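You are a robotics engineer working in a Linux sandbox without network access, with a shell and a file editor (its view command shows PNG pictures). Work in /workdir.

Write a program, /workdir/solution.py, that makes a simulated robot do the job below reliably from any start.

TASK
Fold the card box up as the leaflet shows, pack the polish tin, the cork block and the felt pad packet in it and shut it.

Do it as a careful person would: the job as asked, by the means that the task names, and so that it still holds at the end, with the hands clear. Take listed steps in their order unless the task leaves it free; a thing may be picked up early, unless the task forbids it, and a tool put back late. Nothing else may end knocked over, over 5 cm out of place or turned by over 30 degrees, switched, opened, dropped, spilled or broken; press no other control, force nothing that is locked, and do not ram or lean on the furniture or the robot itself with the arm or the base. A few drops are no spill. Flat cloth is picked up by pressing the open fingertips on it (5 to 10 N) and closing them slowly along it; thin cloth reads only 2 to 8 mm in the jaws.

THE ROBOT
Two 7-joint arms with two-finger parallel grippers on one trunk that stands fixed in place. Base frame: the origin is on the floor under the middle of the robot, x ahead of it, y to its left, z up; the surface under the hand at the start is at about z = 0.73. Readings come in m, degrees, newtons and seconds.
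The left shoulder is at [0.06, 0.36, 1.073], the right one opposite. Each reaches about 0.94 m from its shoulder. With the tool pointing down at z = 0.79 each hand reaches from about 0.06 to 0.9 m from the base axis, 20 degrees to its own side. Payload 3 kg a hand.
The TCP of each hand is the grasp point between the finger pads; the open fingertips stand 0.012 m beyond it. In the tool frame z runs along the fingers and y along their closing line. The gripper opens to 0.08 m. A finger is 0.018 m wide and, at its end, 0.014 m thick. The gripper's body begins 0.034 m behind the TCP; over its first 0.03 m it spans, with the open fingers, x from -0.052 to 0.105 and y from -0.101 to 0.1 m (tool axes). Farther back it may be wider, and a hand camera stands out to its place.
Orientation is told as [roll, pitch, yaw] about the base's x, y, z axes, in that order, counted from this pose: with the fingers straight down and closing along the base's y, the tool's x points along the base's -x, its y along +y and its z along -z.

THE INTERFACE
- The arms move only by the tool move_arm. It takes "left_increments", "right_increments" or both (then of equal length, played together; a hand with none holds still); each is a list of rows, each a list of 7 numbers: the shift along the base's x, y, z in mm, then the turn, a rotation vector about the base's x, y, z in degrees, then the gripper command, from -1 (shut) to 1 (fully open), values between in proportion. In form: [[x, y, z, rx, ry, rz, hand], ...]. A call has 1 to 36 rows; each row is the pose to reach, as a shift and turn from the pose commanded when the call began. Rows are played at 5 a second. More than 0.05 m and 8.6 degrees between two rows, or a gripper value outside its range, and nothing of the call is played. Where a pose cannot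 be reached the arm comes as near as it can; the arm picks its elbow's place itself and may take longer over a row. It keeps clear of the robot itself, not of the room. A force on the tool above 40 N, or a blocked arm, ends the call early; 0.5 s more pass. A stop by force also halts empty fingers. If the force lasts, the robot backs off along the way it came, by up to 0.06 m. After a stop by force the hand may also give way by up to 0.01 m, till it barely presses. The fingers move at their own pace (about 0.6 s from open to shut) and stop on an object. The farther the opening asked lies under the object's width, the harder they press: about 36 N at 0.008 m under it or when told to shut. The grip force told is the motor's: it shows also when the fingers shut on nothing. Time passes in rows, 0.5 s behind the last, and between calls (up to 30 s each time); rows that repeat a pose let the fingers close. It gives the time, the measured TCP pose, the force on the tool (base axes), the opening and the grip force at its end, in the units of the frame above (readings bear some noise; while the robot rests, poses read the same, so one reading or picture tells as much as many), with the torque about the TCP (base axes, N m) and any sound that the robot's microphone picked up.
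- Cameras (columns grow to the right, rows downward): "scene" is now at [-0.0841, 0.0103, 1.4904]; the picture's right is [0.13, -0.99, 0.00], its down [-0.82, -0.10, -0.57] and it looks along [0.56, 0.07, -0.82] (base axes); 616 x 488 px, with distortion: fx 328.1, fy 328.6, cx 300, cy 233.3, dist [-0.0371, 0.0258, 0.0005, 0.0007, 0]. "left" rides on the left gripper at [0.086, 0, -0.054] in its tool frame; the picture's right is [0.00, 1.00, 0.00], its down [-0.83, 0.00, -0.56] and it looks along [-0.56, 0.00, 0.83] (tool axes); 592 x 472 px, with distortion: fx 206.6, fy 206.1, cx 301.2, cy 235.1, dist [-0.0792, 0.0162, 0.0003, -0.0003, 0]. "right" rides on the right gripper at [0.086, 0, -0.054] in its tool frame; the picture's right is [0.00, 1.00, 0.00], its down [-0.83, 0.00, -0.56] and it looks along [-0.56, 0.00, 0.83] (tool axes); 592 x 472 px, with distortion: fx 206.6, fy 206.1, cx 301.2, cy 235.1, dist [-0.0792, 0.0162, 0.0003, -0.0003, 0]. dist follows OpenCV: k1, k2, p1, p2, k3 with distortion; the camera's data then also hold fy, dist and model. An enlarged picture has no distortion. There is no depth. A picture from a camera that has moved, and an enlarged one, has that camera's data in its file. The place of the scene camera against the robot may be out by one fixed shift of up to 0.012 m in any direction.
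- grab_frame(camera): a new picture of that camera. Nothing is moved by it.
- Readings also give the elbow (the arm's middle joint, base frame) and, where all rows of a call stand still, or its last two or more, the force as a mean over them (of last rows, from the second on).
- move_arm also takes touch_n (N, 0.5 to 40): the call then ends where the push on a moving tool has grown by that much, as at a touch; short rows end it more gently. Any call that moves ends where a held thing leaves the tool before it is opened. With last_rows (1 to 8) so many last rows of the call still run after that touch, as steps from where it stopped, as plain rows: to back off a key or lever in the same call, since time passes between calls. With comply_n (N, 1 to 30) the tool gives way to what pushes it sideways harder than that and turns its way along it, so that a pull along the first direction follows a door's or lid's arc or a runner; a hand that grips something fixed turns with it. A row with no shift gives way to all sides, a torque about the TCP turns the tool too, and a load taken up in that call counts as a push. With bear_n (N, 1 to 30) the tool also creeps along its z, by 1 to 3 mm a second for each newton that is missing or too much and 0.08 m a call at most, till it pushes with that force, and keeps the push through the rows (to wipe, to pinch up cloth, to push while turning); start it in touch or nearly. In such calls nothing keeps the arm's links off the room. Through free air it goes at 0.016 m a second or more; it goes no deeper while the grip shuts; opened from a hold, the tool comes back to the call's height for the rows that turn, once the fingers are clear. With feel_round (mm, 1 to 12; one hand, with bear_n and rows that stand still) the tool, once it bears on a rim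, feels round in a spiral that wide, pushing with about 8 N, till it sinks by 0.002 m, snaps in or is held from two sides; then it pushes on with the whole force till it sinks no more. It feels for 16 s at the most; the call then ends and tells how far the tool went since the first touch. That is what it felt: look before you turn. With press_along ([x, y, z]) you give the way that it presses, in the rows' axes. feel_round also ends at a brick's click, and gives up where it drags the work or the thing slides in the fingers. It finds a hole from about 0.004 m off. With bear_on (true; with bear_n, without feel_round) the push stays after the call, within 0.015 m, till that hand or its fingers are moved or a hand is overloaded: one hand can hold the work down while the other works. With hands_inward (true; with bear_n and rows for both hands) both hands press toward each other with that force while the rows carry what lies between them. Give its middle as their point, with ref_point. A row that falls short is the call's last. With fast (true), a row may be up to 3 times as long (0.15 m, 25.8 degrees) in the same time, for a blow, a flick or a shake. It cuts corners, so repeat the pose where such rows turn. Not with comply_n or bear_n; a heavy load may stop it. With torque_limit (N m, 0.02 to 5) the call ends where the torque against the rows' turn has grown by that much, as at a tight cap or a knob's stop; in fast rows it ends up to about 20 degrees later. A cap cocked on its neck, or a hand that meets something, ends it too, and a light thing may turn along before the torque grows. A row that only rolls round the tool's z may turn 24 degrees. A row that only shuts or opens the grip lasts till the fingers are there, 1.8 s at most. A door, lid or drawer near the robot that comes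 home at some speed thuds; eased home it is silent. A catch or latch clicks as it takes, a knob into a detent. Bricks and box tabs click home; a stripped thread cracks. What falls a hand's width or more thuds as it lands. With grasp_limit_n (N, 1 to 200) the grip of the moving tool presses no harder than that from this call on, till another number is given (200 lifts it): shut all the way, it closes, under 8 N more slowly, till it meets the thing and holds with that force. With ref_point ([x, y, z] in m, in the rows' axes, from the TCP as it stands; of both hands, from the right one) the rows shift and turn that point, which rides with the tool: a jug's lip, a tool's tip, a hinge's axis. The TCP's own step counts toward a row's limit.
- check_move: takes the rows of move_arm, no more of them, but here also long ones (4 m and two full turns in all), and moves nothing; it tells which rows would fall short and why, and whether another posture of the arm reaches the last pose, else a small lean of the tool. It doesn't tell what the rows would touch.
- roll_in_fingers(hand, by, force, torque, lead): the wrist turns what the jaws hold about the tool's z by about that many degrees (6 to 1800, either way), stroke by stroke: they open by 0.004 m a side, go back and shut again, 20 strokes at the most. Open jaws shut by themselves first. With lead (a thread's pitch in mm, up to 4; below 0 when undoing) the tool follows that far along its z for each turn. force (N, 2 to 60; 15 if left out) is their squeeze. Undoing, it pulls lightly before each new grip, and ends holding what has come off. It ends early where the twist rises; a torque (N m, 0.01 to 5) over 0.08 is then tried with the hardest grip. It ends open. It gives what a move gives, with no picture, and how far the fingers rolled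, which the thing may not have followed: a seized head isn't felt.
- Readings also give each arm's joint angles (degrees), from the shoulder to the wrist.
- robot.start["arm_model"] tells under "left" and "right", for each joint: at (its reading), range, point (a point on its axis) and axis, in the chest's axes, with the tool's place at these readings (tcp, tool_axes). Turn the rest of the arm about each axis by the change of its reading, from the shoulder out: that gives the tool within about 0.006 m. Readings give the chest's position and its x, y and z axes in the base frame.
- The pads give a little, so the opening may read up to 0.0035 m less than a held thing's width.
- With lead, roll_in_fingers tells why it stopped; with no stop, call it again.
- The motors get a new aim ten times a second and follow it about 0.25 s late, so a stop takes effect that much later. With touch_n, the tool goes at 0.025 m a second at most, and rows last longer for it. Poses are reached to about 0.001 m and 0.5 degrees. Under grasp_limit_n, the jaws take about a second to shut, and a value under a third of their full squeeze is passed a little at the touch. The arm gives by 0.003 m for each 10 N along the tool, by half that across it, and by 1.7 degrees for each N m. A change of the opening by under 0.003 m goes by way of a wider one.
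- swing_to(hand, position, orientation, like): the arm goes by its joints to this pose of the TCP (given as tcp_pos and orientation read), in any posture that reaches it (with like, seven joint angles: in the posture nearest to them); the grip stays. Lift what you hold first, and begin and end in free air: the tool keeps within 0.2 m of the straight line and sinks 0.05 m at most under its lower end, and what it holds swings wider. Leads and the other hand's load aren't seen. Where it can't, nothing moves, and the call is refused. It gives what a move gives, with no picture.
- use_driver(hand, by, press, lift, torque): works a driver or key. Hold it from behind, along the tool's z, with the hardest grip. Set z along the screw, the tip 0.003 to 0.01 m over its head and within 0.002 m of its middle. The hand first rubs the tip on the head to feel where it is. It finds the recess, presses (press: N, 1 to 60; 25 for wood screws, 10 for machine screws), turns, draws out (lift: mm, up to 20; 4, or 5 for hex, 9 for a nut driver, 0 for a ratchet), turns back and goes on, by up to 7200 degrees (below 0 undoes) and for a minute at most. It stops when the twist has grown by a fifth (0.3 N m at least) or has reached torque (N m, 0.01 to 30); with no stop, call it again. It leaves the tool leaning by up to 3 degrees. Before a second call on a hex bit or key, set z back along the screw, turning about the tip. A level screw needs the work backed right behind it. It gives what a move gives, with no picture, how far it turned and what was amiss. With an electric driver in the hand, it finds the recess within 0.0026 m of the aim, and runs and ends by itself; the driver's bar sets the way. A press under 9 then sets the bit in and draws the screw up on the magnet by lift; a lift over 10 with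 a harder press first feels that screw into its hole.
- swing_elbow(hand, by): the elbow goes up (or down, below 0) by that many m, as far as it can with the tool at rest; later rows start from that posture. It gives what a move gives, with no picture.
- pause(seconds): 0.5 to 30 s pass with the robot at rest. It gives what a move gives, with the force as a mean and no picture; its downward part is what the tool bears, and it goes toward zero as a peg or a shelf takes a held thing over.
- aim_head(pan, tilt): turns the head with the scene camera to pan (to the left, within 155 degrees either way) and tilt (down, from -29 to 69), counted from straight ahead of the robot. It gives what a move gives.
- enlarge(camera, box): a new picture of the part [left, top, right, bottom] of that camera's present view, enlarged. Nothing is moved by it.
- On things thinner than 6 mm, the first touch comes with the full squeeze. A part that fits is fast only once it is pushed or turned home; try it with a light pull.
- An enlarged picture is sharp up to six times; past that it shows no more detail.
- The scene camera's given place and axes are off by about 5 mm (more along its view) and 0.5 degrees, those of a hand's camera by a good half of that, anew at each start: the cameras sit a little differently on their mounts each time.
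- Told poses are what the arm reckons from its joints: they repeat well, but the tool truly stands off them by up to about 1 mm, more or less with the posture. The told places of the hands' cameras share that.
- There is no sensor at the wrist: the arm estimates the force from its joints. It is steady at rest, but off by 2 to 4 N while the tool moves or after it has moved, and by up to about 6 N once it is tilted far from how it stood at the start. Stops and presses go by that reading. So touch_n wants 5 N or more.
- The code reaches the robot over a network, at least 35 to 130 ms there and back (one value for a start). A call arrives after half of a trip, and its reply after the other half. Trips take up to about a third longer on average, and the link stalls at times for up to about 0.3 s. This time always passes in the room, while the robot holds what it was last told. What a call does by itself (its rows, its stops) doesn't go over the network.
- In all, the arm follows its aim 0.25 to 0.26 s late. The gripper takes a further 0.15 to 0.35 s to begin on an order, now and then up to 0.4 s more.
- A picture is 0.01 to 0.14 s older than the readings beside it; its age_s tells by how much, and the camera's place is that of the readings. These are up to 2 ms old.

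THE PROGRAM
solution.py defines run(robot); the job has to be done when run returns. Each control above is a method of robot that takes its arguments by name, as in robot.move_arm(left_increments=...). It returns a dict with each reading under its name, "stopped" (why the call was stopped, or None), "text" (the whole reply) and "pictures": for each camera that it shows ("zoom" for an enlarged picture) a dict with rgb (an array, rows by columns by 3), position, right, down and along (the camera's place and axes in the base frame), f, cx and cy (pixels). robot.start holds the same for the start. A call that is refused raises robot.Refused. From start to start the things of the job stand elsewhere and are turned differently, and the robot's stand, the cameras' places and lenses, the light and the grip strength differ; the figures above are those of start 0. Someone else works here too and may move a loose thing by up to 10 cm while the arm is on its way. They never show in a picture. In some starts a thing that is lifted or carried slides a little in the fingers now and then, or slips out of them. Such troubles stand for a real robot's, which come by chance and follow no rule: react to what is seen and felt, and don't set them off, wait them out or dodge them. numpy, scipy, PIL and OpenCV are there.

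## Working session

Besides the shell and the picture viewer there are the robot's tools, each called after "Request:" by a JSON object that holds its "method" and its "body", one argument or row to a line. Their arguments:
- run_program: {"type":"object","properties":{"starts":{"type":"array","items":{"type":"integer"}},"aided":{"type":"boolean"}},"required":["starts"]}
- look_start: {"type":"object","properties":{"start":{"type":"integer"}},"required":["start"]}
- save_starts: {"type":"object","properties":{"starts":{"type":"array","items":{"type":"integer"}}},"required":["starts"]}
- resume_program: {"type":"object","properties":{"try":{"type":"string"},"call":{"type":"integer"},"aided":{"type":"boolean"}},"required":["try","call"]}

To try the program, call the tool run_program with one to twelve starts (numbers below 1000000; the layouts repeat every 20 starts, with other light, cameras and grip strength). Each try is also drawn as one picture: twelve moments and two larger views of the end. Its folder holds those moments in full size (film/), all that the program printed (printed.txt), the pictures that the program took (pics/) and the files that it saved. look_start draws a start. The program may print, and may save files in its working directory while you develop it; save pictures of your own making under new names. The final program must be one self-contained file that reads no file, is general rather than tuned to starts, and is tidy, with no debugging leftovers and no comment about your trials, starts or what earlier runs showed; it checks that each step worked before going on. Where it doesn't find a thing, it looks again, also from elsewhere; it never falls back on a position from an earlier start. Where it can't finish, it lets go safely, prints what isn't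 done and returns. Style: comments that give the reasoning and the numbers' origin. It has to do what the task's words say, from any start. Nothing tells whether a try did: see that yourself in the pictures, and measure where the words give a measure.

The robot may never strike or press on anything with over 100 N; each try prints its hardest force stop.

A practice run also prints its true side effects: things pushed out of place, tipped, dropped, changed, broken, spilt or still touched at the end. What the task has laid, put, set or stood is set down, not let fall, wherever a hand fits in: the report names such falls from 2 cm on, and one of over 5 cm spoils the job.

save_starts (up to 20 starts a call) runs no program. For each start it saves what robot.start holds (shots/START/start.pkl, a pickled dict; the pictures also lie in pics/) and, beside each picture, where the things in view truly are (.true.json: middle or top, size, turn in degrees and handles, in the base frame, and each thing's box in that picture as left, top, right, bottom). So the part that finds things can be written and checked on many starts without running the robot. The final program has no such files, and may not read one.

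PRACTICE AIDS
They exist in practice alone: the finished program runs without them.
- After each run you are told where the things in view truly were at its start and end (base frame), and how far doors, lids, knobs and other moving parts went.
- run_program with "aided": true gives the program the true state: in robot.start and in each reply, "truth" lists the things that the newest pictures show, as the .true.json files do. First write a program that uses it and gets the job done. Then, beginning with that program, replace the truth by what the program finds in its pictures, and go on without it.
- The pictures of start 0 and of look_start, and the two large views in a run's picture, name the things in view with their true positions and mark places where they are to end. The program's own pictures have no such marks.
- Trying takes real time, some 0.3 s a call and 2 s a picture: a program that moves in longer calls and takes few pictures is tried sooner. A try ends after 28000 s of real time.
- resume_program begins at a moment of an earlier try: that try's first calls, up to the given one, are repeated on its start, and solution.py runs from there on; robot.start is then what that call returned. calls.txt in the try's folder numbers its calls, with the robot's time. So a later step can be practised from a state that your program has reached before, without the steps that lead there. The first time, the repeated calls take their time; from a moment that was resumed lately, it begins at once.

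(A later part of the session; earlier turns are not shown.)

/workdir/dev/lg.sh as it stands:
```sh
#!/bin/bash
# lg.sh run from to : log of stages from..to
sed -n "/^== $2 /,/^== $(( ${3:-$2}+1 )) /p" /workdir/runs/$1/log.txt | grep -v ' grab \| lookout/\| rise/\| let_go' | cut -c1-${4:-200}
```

Request:
{"method": "run_program", "body": {
  "starts": [1,14,0,2],
  "aided": true
}}

```text
start 1: the program ran to its end; ended at 413 s after 262 calls; force stops 1, the hardest at 40 N; side effects: care box on the floor; picture: runs/036_start1/film.png
truly, at the start (base frame, m): card box middle [0.619, 0.207, 0.731], turned 172.0 degrees; polish tin middle [0.764, -0.22, 0.74], turned 79.0 degrees; card box inside top [0.619, 0.205, 0.733], turned 172.0 degrees; cork block middle [0.659, -0.213, 0.739], turned 84.0 degrees; felt pad packet middle [0.587, 0.492, 0.74], turned 114.0 degrees; card box right front ear middle [0.527, 0.339, 0.731], turned to -0.0 degrees (shut 90.0, open 0.0); card box lid flap middle [0.571, -0.122, 0.731], turned to 0.0 degrees (shut 90.0, open 0.0); card box right side middle [0.51, 0.223, 0.731], turned to 0.0 degrees (shut 90.0, open 0.0); card box left lid wing middle [0.685, -0.035, 0.731], turned to 0.0 degrees (shut 90.0, open 0.0); card box front wall middle [0.636, 0.322, 0.731], turned to -0.0 degrees (shut 90.0, open 0.0); card box wall top middle [0.64, 0.349, 0.731], turned to -0.0 degrees (shut 90.0, open 0.0); card box lid middle [0.586, -0.017, 0.731], turned to 0.0 degrees (shut 90.0, open 0.0); card box inner wall middle [0.644, 0.375, 0.731], turned to 0.0 degrees (shut 90.0, open 0.0); card box right back ear middle [0.493, 0.109, 0.731], turned to 0.0 degrees (shut 90.0, open 0.0); card box right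 lid wing middle [0.486, -0.005, 0.731], turned to 0.0 degrees (shut 90.0, open 0.0); card box back wall middle [0.602, 0.093, 0.731], turned to -0.0 degrees (shut 90.0, open 0.0)
truly, at the end (base frame, m): card box middle [0.293, 0.309, 0.002], turned -169.0 degrees; polish tin middle [0.764, -0.22, 0.74], turned 79.0 degrees; card box inside top [0.293, 0.307, 0.003], turned -169.0 degrees; cork block middle [0.646, -0.369, 0.739], turned 90.0 degrees; felt pad packet middle [0.587, 0.492, 0.74], turned 114.0 degrees
truly, parts that move: card box right front ear turns from 90 (shut) to 0 (open) degrees: -0 at the start, -65.2 to 148.8 on the way, 76.2 at the end; card box lid flap turns from 90 (shut) to 0 (open) degrees: 0 at the start, 0 to 0.6 on the way, 0.6 at the end; card box right side turns from 90 (shut) to 0 (open) degrees: 0 at the start, -0.5 to 156.8 on the way, 77.8 at the end; card box left lid wing turns from 90 (shut) to 0 (open) degrees: 0 at the start, 0 to 0.1 on the way, 0.1 at the end; card box front wall turns from 90 (shut) to 0 (open) degrees: -0 at the start, -0 to 90.8 on the way, 39.1 at the end; card box wall top turns from 90 (shut) to 0 (open) degrees: -0 at the start, -1.2 to 70.5 on the way, 28 at the end; card box lid turns from 90 (shut) to 0 (open) degrees: 0 at the start, -1.3 to 2 on the way, 1.5 at the end; card box inner wall turns from 90 (shut) to 0 (open) degrees: 0 at the start, -0.9 to 120.7 on the way, 48.6 at the end
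Rolling in the inner wall: stopped in row 6 (left hand): the force on the tool passed its limit at 40 N (the readings are from after the stop); the commanded pose is now the measured one
Stopped: the front wall the box was not found again

start 14: the program ran to its end; ended at 248 s after 178 calls; force stops 0; side effects: none; picture: runs/036_start14/film.png
truly, at the start (base frame, m): card box middle [0.585, -0.096, 0.731], turned 18.0 degrees; polish tin middle [0.547, -0.355, 0.74], turned 42.0 degrees; card box inside top [0.585, -0.095, 0.733], turned 18.0 degrees; cork block middle [0.601, -0.5, 0.739], turned 160.0 degrees; felt pad packet middle [0.622, 0.309, 0.74], turned 10.0 degrees; card box inner wall middle [0.638, -0.258, 0.731], turned to 0.0 degrees (shut 90.0, open 0.0); card box left front ear middle [0.516, -0.242, 0.731], turned to -0.0 degrees (shut 90.0, open 0.0); card box wall top middle [0.629, -0.233, 0.731], turned to -0.0 degrees (shut 90.0, open 0.0); card box front wall middle [0.621, -0.207, 0.731], turned to -0.0 degrees (shut 90.0, open 0.0); card box back wall middle [0.55, 0.014, 0.731], turned to -0.0 degrees (shut 90.0, open 0.0); card box right back ear middle [0.655, 0.047, 0.731], turned to 0.0 degrees (shut 90.0, open 0.0); card box lid middle [0.516, 0.119, 0.731], turned to -0.0 degrees (shut 90.0, open 0.0); card box right lid wing middle [0.611, 0.153, 0.731], turned to 0.0 degrees (shut 90.0, open 0.0); card box left back ear middle [0.445, -0.021, 0.731], turned to 0.0 degrees (shut 90.0, open 0.0); card box right side middle [0.691, -0.062, 0.731], turned to 0.0 degrees (shut 90.0, open 0.0); card box left lid wing middle [0.419, 0.091, 0.731], turned to 0.0 degrees (shut 90.0, open 0.0)
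truly, at the end (base frame, m): card box middle [0.524, -0.108, 0.731], turned -1.0 degrees; polish tin middle [0.668, -0.4, 0.74], turned 42.0 degrees; card box inside top [0.524, -0.107, 0.733], turned -1.0 degrees; cork block middle [0.601, -0.5, 0.739], turned 160.0 degrees; felt pad packet middle [0.64, 0.4, 0.74], turned 0.0 degrees; card box left front ear middle [0.411, -0.223, 0.732], turned to 0.0 degrees (shut 90.0, open 0.0); card box inner wall middle [0.52, -0.278, 0.732], turned to -0.0 degrees (shut 90.0, open 0.0); card box wall top middle [0.52, -0.251, 0.732], turned to -0.0 degrees (shut 90.0, open 0.0); card box front wall middle [0.521, -0.224, 0.732], turned to 0.0 degrees (shut 90.0, open 0.0); card box lid flap middle [0.531, 0.224, 0.732], turned to 0.1 degrees (shut 90.0, open 0.0); card box left lid wing middle [0.428, 0.123, 0.732], turned to 0.1 degrees (shut 90.0, open 0.0); card box left side middle [0.413, -0.106, 0.732], turned to 0.1 degrees (shut 90.0, open 0.0); card box lid middle [0.529, 0.118, 0.731], turned to -0.0 degrees (shut 90.0, open 0.0); card box right front ear middle [0.632, -0.228, 0.732], turned to 0.0 degrees (shut 90.0, open 0.0)
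truly, parts that move: card box inner wall turns from 90 (shut) to 0 (open) degrees: 0 at the start, 0 to 0 on the way, -0 at the end; card box left front ear turns from 90 (shut) to 0 (open) degrees: -0 at the start, -0 to -0 on the way, 0 at the end; card box wall top turns from 90 (shut) to 0 (open) degrees: -0 at the start, -0 to -0 on the way, -0 at the end; card box front wall turns from 90 (shut) to 0 (open) degrees: -0 at the start, -0 to 0.1 on the way, 0 at the end; card box back wall turns from 90 (shut) to 0 (open) degrees: -0 at the start, -0 to 0.2 on the way, -0 at the end; card box right back ear turns from 90 (shut) to 0 (open) degrees: 0 at the start, 0 to 0.2 on the way, 0.2 at the end; card box lid turns from 90 (shut) to 0 (open) degrees: -0 at the start, -0.1 to -0 on the way, -0 at the end; card box right lid wing turns from 90 (shut) to 0 (open) degrees: 0 at the start, 0 to 0.1 on the way, 0.1 at the end
Folding the far side: the edge was not felt
Stopped: the far side Folding the far side did not work

start 0: the program ran to its end; ended at 317 s after 193 calls; force stops 1, the hardest at 40 N; side effects: none; picture: runs/036_start0/film.png
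truly, at the start (base frame, m): card box middle [0.466, -0.038, 0.731], turned -1.0 degrees; polish tin middle [0.607, -0.302, 0.74], turned 137.0 degrees; card box inside top [0.466, -0.036, 0.733], turned -1.0 degrees; cork block middle [0.368, -0.333, 0.739], turned 13.0 degrees; felt pad packet middle [0.453, 0.5, 0.74], turned 62.0 degrees; card box right lid wing middle [0.57, 0.19, 0.731], turned to 0.0 degrees (shut 90.0, open 0.0); card box right back ear middle [0.578, 0.076, 0.731], turned to 0.0 degrees (shut 90.0, open 0.0); leaflet middle [0.818, 0.144, 0.863], turned -107.0 degrees; card box lid middle [0.469, 0.188, 0.731], turned to 0.0 degrees (shut 90.0, open 0.0); card box back wall middle [0.468, 0.078, 0.731], turned to -0.0 degrees (shut 90.0, open 0.0); card box lid flap middle [0.471, 0.294, 0.731], turned to 0.0 degrees (shut 90.0, open 0.0); card box right front ear middle [0.575, -0.157, 0.731], turned to -0.0 degrees (shut 90.0, open 0.0); card box right side middle [0.577, -0.04, 0.731], turned to 0.0 degrees (shut 90.0, open 0.0); card box inner wall middle [0.464, -0.208, 0.731], turned to 0.0 degrees (shut 90.0, open 0.0); card box wall top middle [0.464, -0.181, 0.731], turned to -0.0 degrees (shut 90.0, open 0.0); card box left lid wing middle [0.368, 0.193, 0.731], turned to 0.0 degrees (shut 90.0, open 0.0)
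truly, at the end (base frame, m): card box middle [0.394, -0.086, 0.731], turned -10.0 degrees; polish tin middle [0.607, -0.302, 0.74], turned 137.0 degrees; card box inside top [0.394, -0.084, 0.733], turned -10.0 degrees; cork block middle [0.378, -0.41, 0.739], turned 0.0 degrees; felt pad packet middle [0.453, 0.5, 0.74], turned 62.0 degrees; card box inner wall middle [0.369, -0.236, 0.781], turned to 1.4 degrees (shut 90.0, open 0.0); card box wall top middle [0.372, -0.216, 0.763], turned to 1.3 degrees (shut 90.0, open 0.0); card box right front ear middle [0.439, -0.186, 0.759], turned to 83.9 degrees (shut 90.0, open 0.0); card box front wall middle [0.376, -0.195, 0.746], turned to 38.1 degrees (shut 90.0, open 0.0); card box lid flap middle [0.449, 0.242, 0.732], turned to 0.2 degrees (shut 90.0, open 0.0); card box left front ear middle [0.321, -0.165, 0.757], turned to 85.7 degrees (shut 90.0, open 0.0); card box left lid wing middle [0.333, 0.157, 0.732], turned to 0.2 degrees (shut 90.0, open 0.0); card box lid middle [0.431, 0.137, 0.731], turned to -0.0 degrees (shut 90.0, open 0.0); card box right side middle [0.483, -0.101, 0.755], turned to 81.7 degrees (shut 90.0, open 0.0); card box left side middle [0.307, -0.071, 0.756], turned to 86.1 degrees (shut 90.0, open 0.0); card box right lid wing middle [0.531, 0.124, 0.732], turned to 0.2 degrees (shut 90.0, open 0.0)
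truly, parts that move: card box right lid wing turns from 90 (shut) to 0 (open) degrees: 0 at the start, 0 to 0.2 on the way, 0.2 at the end; card box right back ear turns from 90 (shut) to 0 (open) degrees: 0 at the start, -27.9 to 0.3 on the way, -11.1 at the end; card box lid turns from 90 (shut) to 0 (open) degrees: 0 at the start, -0.4 to 0 on the way, -0 at the end; card box back wall turns from 90 (shut) to 0 (open) degrees: -0 at the start, -0 to 1.7 on the way, 0 at the end; card box lid flap turns from 90 (shut) to 0 (open) degrees: 0 at the start, 0 to 0.2 on the way, 0.2 at the end; card box right front ear turns from 90 (shut) to 0 (open) degrees: -0 at the start, -27.9 to 145.7 on the way, 83.9 at the end; card box right side turns from 90 (shut) to 0 (open) degrees: 0 at the start, 0 to 146.7 on the way, 81.7 at the end; card box inner wall turns from 90 (shut) to 0 (open) degrees: 0 at the start, -0.9 to 12.6 on the way, 1.4 at the end
Rolling in the inner wall: the right hand cannot reach [ 328. -318.  861.]
Rolling in the inner wall: the right hand cannot reach [ 328. -318.  861.]
Rolling in the inner wall: the right hand cannot reach [ 328. -318.  861.]
Stopped: the front wall Rolling in the inner wall did not work

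start 2: the program ran to its end; ended at 226 s after 150 calls; force stops 0; side effects: none; picture: runs/036_start2/film.png
truly, at the start (base frame, m): card box middle [0.624, 0.066, 0.731], turned 12.0 degrees; polish tin middle [0.788, -0.149, 0.74], turned -154.0 degrees; card box inside top [0.624, 0.068, 0.733], turned 12.0 degrees; cork block middle [0.675, -0.195, 0.739], turned 176.0 degrees; felt pad packet middle [0.622, 0.607, 0.74], turned 67.0 degrees; card box lid middle [0.579, 0.288, 0.731], turned to 0.0 degrees (shut 90.0, open 0.0); card box lid flap middle [0.558, 0.391, 0.731], turned to 0.0 degrees (shut 90.0, open 0.0); card box left lid wing middle [0.48, 0.27, 0.731], turned to 0.0 degrees (shut 90.0, open 0.0); card box right lid wing middle [0.677, 0.311, 0.731], turned to 0.0 degrees (shut 90.0, open 0.0); card box back wall middle [0.601, 0.179, 0.731], turned to -0.0 degrees (shut 90.0, open 0.0); card box left back ear middle [0.493, 0.157, 0.731], turned to 0.0 degrees (shut 90.0, open 0.0); card box right back ear middle [0.709, 0.201, 0.731], turned to 0.0 degrees (shut 90.0, open 0.0); card box inner wall middle [0.659, -0.101, 0.731], turned to 0.0 degrees (shut 90.0, open 0.0); card box left front ear middle [0.54, -0.071, 0.731], turned to -0.0 degrees (shut 90.0, open 0.0); card box wall top middle [0.653, -0.074, 0.731], turned to -0.0 degrees (shut 90.0, open 0.0); card box front wall middle [0.648, -0.047, 0.731], turned to -0.0 degrees (shut 90.0, open 0.0)
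truly, at the end (base frame, m): card box middle [0.52, -0.107, 0.731], turned -2.0 degrees; polish tin middle [0.788, -0.149, 0.74], turned -154.0 degrees; card box inside top [0.52, -0.106, 0.733], turned -2.0 degrees; cork block middle [0.758, -0.27, 0.739], turned -179.0 degrees; felt pad packet middle [0.622, 0.607, 0.74], turned 67.0 degrees; card box left front ear middle [0.406, -0.221, 0.732], turned to 0.0 degrees (shut 90.0, open 0.0); card box inner wall middle [0.515, -0.278, 0.732], turned to -0.0 degrees (shut 90.0, open 0.0); card box wall top middle [0.516, -0.251, 0.732], turned to 0.0 degrees (shut 90.0, open 0.0); card box front wall middle [0.517, -0.223, 0.732], turned to 0.0 degrees (shut 90.0, open 0.0); card box lid flap middle [0.53, 0.225, 0.732], turned to 0.3 degrees (shut 90.0, open 0.0); card box left lid wing middle [0.426, 0.125, 0.732], turned to 0.4 degrees (shut 90.0, open 0.0); card box left side middle [0.409, -0.104, 0.732], turned to 0.2 degrees (shut 90.0, open 0.0); card box lid middle [0.527, 0.119, 0.732], turned to -0.0 degrees (shut 90.0, open 0.0); card box right front ear middle [0.627, -0.228, 0.732], turned to 0.1 degrees (shut 90.0, open 0.0)
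truly, parts that move: card box lid turns from 90 (shut) to 0 (open) degrees: 0 at the start, -0.2 to 0 on the way, -0 at the end; card box lid flap turns from 90 (shut) to 0 (open) degrees: 0 at the start, 0 to 0.3 on the way, 0.3 at the end; card box left lid wing turns from 90 (shut) to 0 (open) degrees: 0 at the start, 0 to 0.4 on the way, 0.4 at the end; card box right lid wing turns from 90 (shut) to 0 (open) degrees: 0 at the start, 0 to 0.3 on the way, 0.2 at the end; card box back wall turns from 90 (shut) to 0 (open) degrees: -0 at the start, -0 to 0.2 on the way, 0 at the end; card box left back ear turns from 90 (shut) to 0 (open) degrees: 0 at the start, 0 to 0.1 on the way, 0 at the end; card box right back ear turns from 90 (shut) to 0 (open) degrees: 0 at the start, 0 to 0.1 on the way, 0.1 at the end; card box inner wall turns from 90 (shut) to 0 (open) degrees: 0 at the start, 0 to 0 on the way, -0 at the end
Folding the far side: the edge was not felt
Stopped: the far side Folding the far side did not work
```

```bash
cd /workdir; dev/lg.sh 036_start14 2 2 170 | head -40; echo; dev/lg.sh 036_start2 2 2 170 | head -24; echo; dev/lg.sh 036_start1 2 5 200
```

```text
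== 2 the far side t=126 [(array([ 0.3, -0.1, -2.4, -0.2,  0.4, -0. ]), -0.0), (array([-0.1, -0.4, -3.9, -0. ,  0.1,  0.2]), -0.0)]
113 swin side R(539,-228,134.7) F 0,0,-1|0,2,0  
114 swin hold_base/side L(520,-51,145.7) F -1,0,-1|-2,1,-2  
115  hold/hold_base L(522,-51,24.2) F -1,1,0|-2,2,-2  
116  hold/hold_base L(521,-51,16.5) F -3,3,16|-3,1,-2  
117  bear/hold L(521,-51,15.7) F -8,4,24|-2,1,-2  
118   R(694,-142,75.3) F -9,4,24|-3,1,0  box=538,-114,y1,t0
119  lift R(694,-122,22.8) F -8,4,23|-3,1,0  
120  feel_level/lift R(694,-122,14.7) F -3,1,5|-4,1,1  STOP row 5 (right hand): F changed by as much as was asked 
121  press_edge/lift R(690,-123,14.9) F -3,1,5|0,1,-1  
122  press_edge/lift R(685,-123,15.6) F -3,1,5|2,0,-2  box=537,-115,y1,t0 Rs=1
123  press_edge/lift R(681,-124,16.1) F -4,3,7|6,-1,-2  box=535,-115,y0,t0 Rs=2
124  press_edge/lift R(680,-125,16.6) F -6,3,6|6,-3,-1  box=533,-114,y0,t0
125  press_edge/lift R(678,-126,16.1) F -5,3,7|8,-4,-1  box=532,-114,y-1,t0
126  press_edge/lift R(677,-126,16.4) F -5,2,7|8,-4,-1  box=530,-113,y-1,t0
127  press_edge/lift R(675,-126,16.2) F -6,3,7|8,-5,-1  box=528,-113,y-1,t0 Rs=1
133 swin rest/part L(380,330,319.7) F 0,0,0|-3,1,-1  
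135 swin rest/part R(380,-330,319.6) F 0,0,0|-1,2,0  
   LOOK 523.0,-109.1,y-1.3 n287 o1.00 far side 50, far front ear -12, far back ear -16
140 swin side R(520,-224,135.0) F 1,0,1|-1,2,1  
141 swin hold_base/side L(509,-47,145.1) F 0,1,0|-2,3,-1  
142  hold/hold_base L(510,-47,24.5) F 0,0,-2|-3,2,-1  
143  hold/hold_base L(509,-47,16.2) F -2,4,17|-3,0,0  
144  bear/hold L(510,-47,15.8) F -7,2,23|-2,2,-1  
145   R(678,-144,75.4) F -7,2,23|-3,1,-1  box=524,-111,y-1,t0
146  push_over R(587,-168,32.4) F -5,2,21|-2,2,0  
147  push_over R(586,-169,23.5) F -5,1,21|-3,1,0  
148 paus push_over/side L(510,-47,15.7) R(586,-169,23.7) F -5,1,21|-3,1,-1  
149  push_over R(597,-169,99.5) F -4,2,18|-2,2,-1  
150   R(520,-224,135.1) F -3,2,18|-1,1,-1  
   LOOK 523.5,-108.5,y-1.3 n287 o1.00 far side 58, far front ear -12, far back ear -18
157 swin side R(521,-224,134.9) F 1,1,0|-3,1,1  
158 swin hold_base/side L(510,-47,146.1) F 0,2,-2|-2,2,-1  
159  hold/hold_base L(510,-46,24.2) F -1,0,0|-2,3,-2  
160  hold/hold_base L(510,-46,16.3) F -5,5,19|-2,2,-3  
161  bear/hold L(510,-46,15.8) F -6,4,22|-2,2,-2  
162  bear/hold L(510,-46,15.4) F -6,2,24|-2,2,-3  
163   R(678,-144,76.0) F -5,0,25|-4,0,0  
164  push_over R(587,-168,32.4) F -5,0,24|-2,2,-1  
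165  push_over R(586,-168,21.1) F -5,2,24|-2,1,-1  

== 2 the far side t=98 [(array([-1.5, -1.7,  0.1, -0.2, -0.1, -0.3]), -0.5), (array([-0.4,  3.1, -5. ,  0. ,  0. , -0.1]), -0.0)]
83 swin side R(535,-225,135.3) F 0,-1,0|-1,-1,1  
84 swin hold_base/side L(517,-49,145.0) F 0,-1,-1|-2,0,0  
85  hold/hold_base L(517,-50,24.1) F -1,-2,-1|-2,0,0  
86  hold/hold_base L(517,-49,15.8) F -2,0,16|-3,0,0  
87  bear/hold L(517,-49,15.2) F -4,2,22|-4,0,-1  
88  bear/hold L(517,-49,15.0) F -5,0,24|-4,0,0  
89   R(690,-141,75.1) F -5,0,25|1,-1,1  
90  lift R(689,-121,21.7) F -4,0,24|0,-1,-2  
91  feel_level/lift R(690,-121,14.8) F 0,0,5|-1,-2,-1  STOP row 5 (right hand): F changed by as much as was asked box=534,-112,y1,t0
92  press_edge/lift R(686,-120,14.9) F 0,0,5|1,-1,1  
93  press_edge/lift R(680,-121,15.9) F -1,0,5|4,-2,-1  box=532,-112,y0,t0 Rs=1
94  press_edge/lift R(677,-123,16.2) F -4,0,6|6,-4,0  box=530,-112,y0,t0
95  press_edge/lift R(676,-124,16.5) F -6,1,7|9,-5,0  box=529,-112,y-1,t0 Rs=2
96  press_edge/lift R(674,-124,16.0) F -6,1,6|10,-6,0  box=527,-112,y-1,t0 Rs=1
97  press_edge/lift R(673,-125,16.3) F -6,1,7|9,-6,0  box=526,-111,y-2,t0
98  press_edge/lift R(672,-125,16.7) F -6,1,6|8,-6,0  box=525,-111,y-2,t0 Rs=2
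104 swin rest/part L(380,330,319.0) F -1,-1,0|0,0,0  
106 swin rest/part R(380,-330,320.5) F -1,-1,0|2,-1,-1  
   LOOK 519.2,-107.5,y-1.5 n287 o0.98 far side 48, far front ear -10, far back ear -17
111 swin side R(516,-223,134.9) F 0,-1,1|-3,-2,1  
112 swin hold_base/side L(506,-45,144.9) F 0,-1,0|-2,-2,-1  
113  hold/hold_base L(506,-45,24.4) F 0,-2,1|-2,-2,0  
114  hold/hold_base L(506,-46,15.6) F -4,-1,16|-1,-2,0  

== 2 the far side t=108 [(array([ 1.3, -1.9,  1.7, -0. ,  0. , -0.3]), 0.1), (array([ 2.9,  0.3, -0.2, -0. ,  0.2, -0.1]), 0.1)]
94 swin side L(537,225,135.3) F -1,-1,-2|1,1,-1  
95 swin hold_base/side R(517,49,146.5) F -1,-1,-2|3,0,-1  
96  hold/hold_base R(517,49,24.9) F -1,-1,-1|2,0,0  
97  hold/hold_base R(518,49,16.5) F -1,-1,-2|0,-2,18  
98  bear/hold R(518,49,15.8) F -1,-1,-2|-4,-2,23  
99  bear/hold R(518,49,15.7) F -1,-1,-2|-2,-2,24  
100   L(691,138,75.2) F -2,-1,0|-2,-1,24  
101  lift L(691,118,22.1) F 0,0,-1|-3,-3,26  
102  feel_level/lift L(691,118,15.0) F -2,0,3|-2,-2,23  
103  press_edge/lift L(687,119,15.2) F 0,0,-2|-2,-2,22  
104  press_edge/lift L(681,120,16.3) F 4,-1,-2|-2,-2,23  box=534,111,y179,t0 Ls=2
105  press_edge/lift L(680,121,16.5) F 10,0,-2|-2,-2,22  box=533,112,y179,t0
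106  lift L(671,122,40.4) F 8,3,-1|-3,-1,23  box=532,112,y179,t0 Ls=32
107  lift L(690,119,15.3) F 0,-1,0|-3,0,22  Ls=12
108  lift L(662,120,45.4) F 2,-2,-3|-3,0,24  box=532,113,y180,t0 Ls=52
109   L(690,119,54.9) F 1,0,0|-3,0,23  Ls=22
110  push_over L(603,167,39.5) F 1,-2,14|-1,1,22  Ls=139 Lfe=-8 Lbe=-8
111  push_over L(601,167,36.1) F -2,0,20|0,2,23  Ls=144 Lfe=-20 Lbe=-20
112 paus push_over/side L(600,167,34.5) R(518,50,15.9) F -2,1,17|0,2,23  Ls=148 Lfe=-33 Lbe=-33
113  push_over L(610,167,99.5) F 0,-1,-1|-1,0,24  Ls=85 Lfe=-14 Lbe=-14
114   L(536,226,135.3) F 0,-1,-1|-1,1,24  
   LOOK 531.1,110.0,y-0.3 n355 o1.00 far side 86, far front ear -14, far back ear -14
== 3 the near side t=159 
121 swin side L(531,226,134.9) F 0,-2,0|1,2,-1  
122 swin hold_base/side R(546,48,146.3) F 0,-2,-1|3,0,-1  
123  hold/hold_base R(546,48,24.0) F 0,-2,-1|4,-1,0  
124  hold/hold_base R(546,47,16.7) F 0,-2,-1|-4,-2,17  box=532,111,y180,t0
125  bear/hold R(546,47,16.4) F 0,-2,-1|1,0,20  
126  bear/hold R(546,48,15.9) F 0,-2,-1|5,0,23  
127  bear/hold R(546,48,15.7) F 0,-1,-2|6,-3,25  
128   L(374,142,75.1) F -1,-1,0|7,-3,24  
129  lift L(374,122,22.3) F -1,0,0|6,0,24  
130  feel_level/lift L(374,123,12.7) F -1,0,-2|7,-1,24  box=531,111,y180,t0
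131  press_edge/lift L(378,123,14.8) F -1,0,-2|6,-1,24  box=531,112,y180,t0
132  press_edge/lift L(384,123,14.8) F -8,-1,-1|6,-1,23  
133  press_edge/lift L(385,123,15.0) F -11,-1,-1|7,0,23  box=532,112,y180,t0
134  lift L(393,124,38.8) F -12,2,-2|8,0,23  box=533,112,y179,t0 Rs=30
135  lift L(375,123,15.6) F -1,0,-1|8,1,24  Rs=10
136  lift L(402,123,45.5) F -4,0,-5|7,0,23  Rs=51
137   L(376,124,55.8) F -2,1,-1|7,0,22  Rs=21
138  push_over L(466,168,38.0) F -7,0,15|8,0,22  Rs=143 Rfe=-16 Rbe=-16 Lfe=-13
139  push_over L(468,168,34.5) F -6,-2,18|8,1,22  Rs=148 Rfe=-32 Rbe=-32
140 paus push_over/side L(470,168,31.3) R(545,48,15.8) F 1,-3,9|7,0,23  box=532,112,y179,t0 Rfe=-65 Rs=157 Rbe=-65
141  push_over L(457,169,100.4) F 0,-1,-2|6,0,24  Rs=90 Rfe=-33 Rbe=-33
142   L(532,226,135.8) F -1,0,-1|6,0,23  
   LOOK 527.6,110.8,y-1.1 n334 o0.99 near side 91, near front ear -32, near back ear -33
== 4 the front ears t=210 
149 swin ears L(531,281,150.2) F -2,-1,0|1,1,0  
150 swin hold_base/ears R(526,46,146.5) F -2,-1,-1|3,0,-1  
151  hold/hold_base R(526,45,24.5) F -2,-1,-1|2,1,-2  
152  hold/hold_base R(527,47,17.0) F -1,-2,-1|-2,-2,14  
153  bear/hold R(527,47,16.9) F -1,-2,-1|2,0,15  
154  ear L(580,175,38.4) F -1,-1,0|2,1,14  Lfe=146 Ls=86
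155 paus ear/ears L(580,175,38.6) R(527,47,16.9) F -1,0,0|2,1,14  Ls=85
156  ear L(598,233,74.1) F 0,-1,-1|1,0,15  Lfe=84 Ls=83
157  ear L(478,177,39.3) F 1,-1,-1|2,0,14  Rfe=149 Rs=87
158 paus ear/ears L(478,177,38.9) R(527,47,16.9) F 0,-2,0|1,0,14  
159  ear L(461,235,74.6) F -2,-2,0|1,0,15  Rfe=86 Rs=86
160   L(531,281,150.2) F -2,-1,-2|1,0,15  
   LOOK 527.5,110.6,y-1.0 n269 o1.00 far front ear 84, near front ear 83
== 5 the front wall t=256 
167 swin raise_front/front_wall L(532,336,142.3) F 0,-1,0|0,1,-1  
168 swin hold_base/raise_front R(572,60,146.4) F 0,0,-1|2,-1,-2  
169  hold/hold_base R(572,60,24.3) F 0,1,-2|3,1,1  
170  hold/hold_base R(572,60,16.8) F 0,0,-2|-2,-1,17  
171  bear/hold R(572,60,16.2) F 0,0,-2|1,-2,21  
172  bear/hold R(572,60,16.0) F 1,0,-2|2,-2,23  
173  bear/hold R(572,60,15.8) F 1,0,-2|0,-4,27  
174  lift/raise_front L(530,325,19.7) F -1,2,0|1,-3,27  
175  feel_level/lift L(531,325,12.7) F 0,2,0|2,0,6  STOP row 5 (left hand): F changed by as much as was asked 
176  press_edge/lift L(531,322,12.6) F 0,2,0|2,0,6  
177  press_edge/lift L(531,315,12.5) F -2,7,0|3,-2,5  box=528,110,y179,t0
178  press_edge/lift L(531,314,12.7) F -2,8,1|3,-3,5  box=529,109,y179,t0
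179  press_edge/lift L(530,312,12.4) F -2,9,0|4,-4,5  box=529,108,y179,t0
180  press_edge/lift L(530,312,12.4) F -2,10,1|3,-4,5  box=529,107,y179,t0 Lbe=-13
181  lift/raise_front L(530,295,63.0) F -4,5,1|4,-3,5  box=529,105,y180,t0 iw=12 wt=13 fw=18
182  lift/raise_front L(531,321,13.2) F 0,0,1|3,-1,5  box=528,107,y180,t0 iw=-1 wt=-1 fw=3
183  lift/raise_front L(501,214,82.4) F -1,2,0|-1,-2,6  box=524,97,y-175,t0 iw=6 wt=12 fw=78 Rfe=88 Lfe=87
184 paus raise_front/front_wall L(501,214,82.4) R(573,60,17.6) F -2,1,0|0,-2,6  
185  raise_front L(503,316,62.2) F 0,-2,0|0,-2,6  iw=2 wt=6 fw=42 Lfe=84 Rfe=86
186  raise_front L(504,337,131.7) F 0,0,0|2,0,5  box=524,98,y-175,t0
   LOOK 523.5,96.6,y4.8 n247 o1.00 front wall 40, wall top 11
193 swin roll_front/front_wall L(475,335,130.1) F 1,0,-1|1,0,0  
194 swin hold_base/roll_front R(572,50,145.7) F 1,-1,0|4,1,-1  
195  hold/hold_base R(572,50,25.3) F 2,-1,0|2,0,0  
196  hold/hold_base R(573,51,16.7) F 1,-1,0|-3,-3,16  box=524,97,y-175,t0
197  bear/hold R(573,51,16.0) F 1,-1,0|0,-3,21  box=524,98,y-175,t0
198  bear/hold R(573,51,15.8) F 1,-1,0|-2,-4,23  
199  bear/hold R(573,51,15.7) F 1,-1,0|2,-3,25  Rbe=-32
200  roll_front L(477,314,56.2) F 0,-2,0|3,-3,24  
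201  roll_front L(485,222,78.9) F -1,1,0|2,-2,24  iw=4 wt=9 Ls=82 fw=87 Rfe=89 Lfe=89
202  roll_front L(491,169,46.6) F 2,2,6|2,-1,23  iw=64 wt=51 fw=91 Rfe=96 Ls=84 Lfe=95
205  roll_front R(578,-69,150.2) F 0,-3,4|2,1,-2  iw=69 wt=54 fw=87 Rfe=89 Lfe=89
206  roll_front L(488,174,22.5) F -2,-1,4|2,0,-1  box=523,96,y-175,t0 iw=103 fw=89 Rfe=90 Lfe=90 Rs=87 Ls=87
207  roll_front L(489,173,22.1) F 0,3,4|2,0,-1  iw=108 fw=91 Rfe=91 wt=52 Lfe=91
208  roll_front L(489,178,21.0) F 1,3,6|1,1,-1  box=524,93,y-175,t0 iw=121 Rfe=90 wt=59 Lfe=90 Rs=88 Ls=88
209  roll_front L(488,182,19.9) F -2,0,4|2,1,0  box=524,96,y-175,t0 fw=90 iw=120
210  grip/roll_front L(488,182,19.9) F -2,-2,5|2,1,0  wt=60
211  bear/roll_front L(488,182,19.8) F -4,-1,17|2,1,0  iw=119
212  bear/roll_front L(488,182,19.6) F -2,-2,22|2,1,0  wt=61
213 paus roll_front/front_wall L(488,182,19.6) R(578,-69,150.2) F -2,-1,22|2,1,0  iw=118
214  bear/roll_front L(489,182,19.4) F -2,1,28|2,2,0  iw=116 wt=64 bw=-1
215  bear/roll_front L(489,182,19.0) F -2,-1,31|2,1,0  box=524,96,y-175,t1 iw=113 wt=67
216 paus roll_front/front_wall L(488,182,18.7) R(578,-69,150.3) F -1,-1,30|2,2,0  iw=110 wt=70
217  roll_front L(488,182,19.2) F -1,0,0|2,1,-1  box=523,97,y-175,t0 bw=0
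218  roll_front L(489,158,61.8) F -1,0,0|2,1,-2  box=525,72,y-174,t2 iw=70 wt=39 Rfe=86 fw=55 Lfe=84 Ls=85 bw=2
219  roll_front L(489,166,61.7) F 0,-1,0|3,0,-1  box=525,71,y-174,t0 fw=49 bw=0
220  roll_front L(490,172,30.0) F -5,-1,18|2,1,-1  box=526,60,y-175,t13 wt=53 fw=48 iw=58 Rfe=80 bw=-2 Rs=82 lid=-1
221  roll_front L(492,166,37.8) F -3,-2,8|3,0,-2  STOP row 6 (left hand): F passed its limit at 40 N (the readings are from after the stop) box=526,56,y-176,t1 wt=46 iw=60 Rfe=78 Lfe=83 Rs=79 bw=-1 li
222  grip/lift L(492,166,38.3) F -2,-1,0|1,0,-1  box=526,56,y-176,t0 wt=42 iw=63 fw=47 Rfe=76 Rs=78 bw=0
228 swin rest/part L(380,330,320.1) F -1,0,0|2,0,-1  box=410,266,y-174,t36 iw=48 wt=28 fw=39 fl=1
230 swin rest/part R(379,-330,320.4) F -1,0,-2|3,1,-1  box=409,269,y-174,t35 iw=49 bw=1
   LOOK 537.7,45.9,y4.5 n7 o0.01 front wall 96, wall top 90, inner wall 90
237 swin overviews/<genexpr> L(400,230,381.0) F 1,0,0|2,2,-1  
238 swin overviews/<genexpr> R(400,-230,380.3) F -1,0,0|3,1,-1  
241 swin overviews/<genexpr> L(570,260,360.5) F -1,0,0|1,1,-1  
242 swin overviews/<genexpr> R(570,-260,360.0) F -1,0,0|1,1,0  
245 swin overviews/<genexpr> L(330,380,300.5) F -2,0,-1|1,0,-1  
246 swin overviews/<genexpr> R(330,-380,300.3) F -2,0,-1|1,0,-1  
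249 swin overviews/<genexpr> L(620,380,330.3) F 0,-1,0|2,1,-1  
250 swin overviews/<genexpr> R(620,-380,330.1) F 0,-1,0|1,1,-1  
253 swin overviews/<genexpr> L(300,170,330.3) F -2,-1,0|1,1,0  
254 swin overviews/<genexpr> R(300,-170,330.1) F -2,-1,0|2,0,0  
257 swin overviews/<genexpr> L(521,170,330.2) F -2,-2,-2|1,2,0  
258 swin overviews/<genexpr> R(520,-170,330.4) F -1,-1,-2|0,1,-1  
261 swin rest/part L(380,330,320.5) F 0,1,1|0,0,-2  
262 swin rest/part R(379,-330,320.5) F -1,1,1|2,2,1  
```

```bash
cd /workdir && dev/lg.sh 036_start0 2 5 200
```

```text
== 2 the far side t=77 [(array([ 0.8, -3. , -4. , -0.2,  0.2, -0.2]), -0.1), (array([ 3.8, -0.2,  1.7, -0.2,  0. , -0.2]), 0.2)]
67 swin side R(407,-223,134.9) F 2,1,1|-1,1,-1  
68 swin hold_base/side L(392,-45,145.9) F 0,1,1|-1,1,-2  
69  hold/hold_base L(392,-45,24.1) F 1,0,2|-1,1,-2  
70  hold/hold_base L(392,-45,15.9) F -2,4,20|-1,1,-2  box=406,-108,y0,t0
71  bear/hold L(392,-45,15.4) F -4,3,25|-1,1,-2  
72  bear/hold L(392,-45,15.4) F -4,1,25|-1,1,-2  
73  bear/hold L(392,-45,15.3) F -5,0,29|-1,1,-2  
74   R(562,-139,74.8) F -4,-2,29|-1,0,1  
75  lift R(563,-118,23.1) F -4,0,31|-1,0,0  
76  feel_level/lift R(563,-119,15.1) F 2,3,6|0,0,0  STOP row 5 (right hand): F changed by as much as was asked box=407,-107,y0,t0
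77  press_edge/lift R(561,-119,15.0) F 3,2,6|0,1,0  
78  press_edge/lift R(553,-120,16.1) F 1,2,7|4,-1,-2  box=406,-107,y0,t0 Rs=1
79  press_edge/lift R(552,-121,16.5) F -2,1,8|6,-3,-1  box=404,-107,y-1,t0 Rs=2
80  press_edge/lift R(550,-122,17.0) F -4,2,9|8,-2,-2  box=403,-107,y-1,t0
81  press_edge/lift R(549,-122,16.4) F -4,2,9|9,-3,-1  box=402,-107,y-1,t0
82  lift R(539,-122,40.1) F -8,3,10|9,-4,-2  box=400,-107,y-2,t0 Rs=30 Lbe=1
83  lift R(558,-120,15.6) F -2,3,8|-1,0,-1  box=403,-108,y-2,t0 Rs=11
84  lift R(531,-121,46.8) F -1,0,9|3,-1,-5  box=401,-109,y-3,t2 Rs=51 bw=2 Lbe=2
85   R(558,-120,55.3) F -1,0,8|-2,0,-2  box=402,-108,y-3,t0 bw=0 Rs=21 Lbe=1
86  push_over R(468,-165,37.9) F -3,0,7|1,2,15  box=399,-108,y-4,t0 Rs=138 Rfe=-6 Rbe=-6
87  push_over R(468,-165,34.1) F -2,0,7|0,1,19  Rs=143 Rfe=-17 Rbe=-17
88 paus push_over/side L(391,-46,17.1) R(467,-165,32.5) F -3,0,7|0,1,16  Rs=147 Rfe=-28 Rbe=-28
89  push_over R(477,-165,100.0) F -2,0,9|-2,0,0  box=399,-109,y-5,t0 Rs=84 Rfe=-11 Rbe=-11
90   R(406,-222,134.8) F -2,0,8|-1,2,-1  
   LOOK 399.9,-107.8,y-4.5 n327 o1.00 far side 86, far front ear -11, far back ear -11
== 3 the near side t=131 
97 swin side R(391,-222,135.3) F 2,2,0|-2,1,0  
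98 swin hold_base/side L(420,-47,145.7) F 2,1,1|-2,0,0  
99  hold/hold_base L(420,-48,24.4) F 0,0,1|-2,0,-1  
100  hold/hold_base L(420,-47,16.0) F -2,3,20|-2,0,-1  
101  bear/hold L(420,-47,15.6) F 0,4,22|-1,0,-1  
102  bear/hold L(420,-47,15.5) F 2,-2,23|-1,1,-1  
103  bear/hold L(419,-47,15.5) F 3,2,28|-1,1,-1  
104   R(241,-128,75.5) F 4,2,29|-1,0,0  
105  lift R(242,-108,22.8) F 3,2,30|-2,-1,1  
106  feel_level/lift R(242,-107,12.5) F 3,2,29|-1,0,1  
107  press_edge/lift R(247,-108,14.7) F 4,2,29|-2,-1,0  
108  press_edge/lift R(252,-109,15.2) F 4,2,28|-8,0,-1  Ls=1
109  press_edge/lift R(253,-110,15.0) F 4,2,28|-12,0,-1  box=400,-109,y-4,t0 Ls=0
110  lift R(262,-112,38.3) F 5,0,27|-13,-4,-1  box=402,-109,y-4,t0 Ls=30
111  lift R(243,-108,15.3) F 4,0,28|-3,1,1  Ls=10
112  lift R(270,-111,46.4) F 5,0,28|-6,0,-4  Ls=50
113   R(244,-109,55.4) F 5,1,27|-2,0,-1  Ls=20
114  push_over R(330,-161,38.0) F 4,0,28|-5,1,15  Ls=142 Lfe=-14 Lbe=-14
115  push_over R(332,-161,33.7) F 5,0,27|-5,0,20  Lfe=-30 Ls=148 Lbe=-30
116 paus push_over/side L(420,-47,15.3) R(334,-161,30.8) F 5,0,28|2,0,10  Lfe=-63 Ls=156 Lbe=-63
117  push_over R(321,-161,100.3) F 5,0,29|-2,0,-1  Ls=89 Lfe=-31 Lbe=-31
118   R(390,-223,135.8) F 4,0,29|-1,1,0  
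   LOOK 397.4,-107.0,y-3.3 n333 o1.00 near side 90, near front ear -31, near back ear -32
== 4 the front ears t=182 
125 swin ears R(387,-277,150.2) F 0,0,0|-1,1,0  
126 swin hold_base/ears L(402,-42,145.4) F 2,1,0|-1,-1,-1  
127  hold/hold_base L(400,-42,25.0) F 0,0,1|-1,-1,-1  
128  hold/hold_base L(402,-42,16.4) F -4,3,16|-2,-1,-1  box=398,-108,y-3,t0
129  bear/hold L(402,-42,16.3) F -1,0,18|-2,-1,-1  
130  bear/hold L(402,-42,16.1) F 0,1,20|-2,-1,-1  
131  ear R(444,-175,38.6) F 0,1,19|-2,0,0  Rfe=146
132 paus ear/ears L(402,-43,16.1) R(444,-175,38.9) F 1,1,19|-2,0,0  Rs=83
133  ear R(458,-234,73.9) F 1,2,20|-1,0,1  Rfe=84 Rs=82
134  ear R(342,-169,38.7) F 1,2,18|1,-1,0  Lfe=149 Ls=88
135 paus ear/ears L(402,-43,16.1) R(342,-169,38.8) F 0,2,19|0,-1,0  Ls=87
136  ear R(322,-226,74.0) F 0,2,19|0,-1,-1  Lfe=86 Ls=86
137   R(388,-276,150.7) F 0,2,18|-2,-1,-1  
   LOOK 397.6,-106.2,y-3.2 n243 o1.00 far front ear 83, near front ear 83
== 5 the front wall t=229 
144 swin raise_front/front_wall R(385,-332,142.2) F 1,1,1|0,0,0  
145 swin hold_base/raise_front L(446,-59,145.5) F 1,1,0|-1,-1,-2  
146  hold/hold_base L(445,-59,24.5) F 2,1,0|-1,-1,-2  
147  hold/hold_base L(445,-59,16.1) F -4,4,20|-1,-1,-2  
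148  bear/hold L(445,-59,15.9) F -1,1,22|-1,-1,-2  
149  bear/hold L(445,-59,15.6) F 2,4,23|-1,-2,-1  
150  lift/raise_front R(385,-320,20.0) F 2,3,23|-1,0,-1  
151  feel_level/lift R(384,-320,13.3) F 2,-1,5|-2,-1,-1  STOP row 5 (right hand): F passed its limit at 40 N (the readings are from after the stop) 
152  press_edge/lift R(386,-316,12.6) F 1,1,5|-2,0,2  
153  press_edge/lift R(386,-311,12.8) F 1,2,6|-2,-8,-1  box=398,-105,y-4,t0
154  lift/raise_front R(387,-294,63.0) F 2,5,7|-3,-6,-1  box=398,-104,y-4,t0 iw=13 wt=14 fw=18
155  lift/raise_front R(386,-320,12.9) F 3,1,6|-1,0,0  box=397,-105,y-4,t0 iw=-1 wt=-1 fw=2
156  lift/raise_front R(364,-211,83.0) F -2,2,6|-2,-2,1  box=394,-85,y-10,t0 iw=6 wt=7 fw=73 Lfe=87 Rfe=86
157 paus raise_front/front_wall L(445,-59,17.3) R(363,-211,82.9) F -2,2,6|-2,-2,1  wt=6
158  raise_front R(358,-314,61.7) F 1,3,6|-2,1,0  iw=1 wt=1 Rfe=84 fw=38 Lfe=86
159  raise_front R(357,-334,132.4) F 0,2,6|-1,0,-1  box=394,-86,y-10,t0
   LOOK 394.9,-85.0,y-9.5 n199 o1.00 front wall 35, wall top 8
167 swin rest/part L(380,330,319.6) F 1,0,1|0,-1,-2  
169 swin rest/part R(380,-330,320.5) F 1,0,1|-1,1,0  
   LOOK 394.9,-84.9,y-9.5 n201 o1.00 front wall 37, wall top 5, inner wall 0
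175 swin rest/part L(380,330,319.4) F 1,1,0|-1,1,0  
177 swin rest/part R(380,-330,321.2) F 0,1,0|-2,2,-1  
   LOOK 395.0,-85.1,y-9.4 n206 o1.00 front wall 37, wall top 5, inner wall 1
183 swin rest/part L(380,330,319.5) F 2,-1,0|-1,0,-1  
185 swin rest/part R(380,-331,320.9) F 2,1,-1|0,0,0  
   LOOK 394.8,-85.1,y-9.4 n200 o1.00 front wall 36, wall top 5, inner wall 1
191 swin rest/part L(380,330,320.4) F 1,1,-1|-1,0,-1  
193 swin rest/part R(380,-330,320.9) F 1,1,0|-1,1,-1  
```

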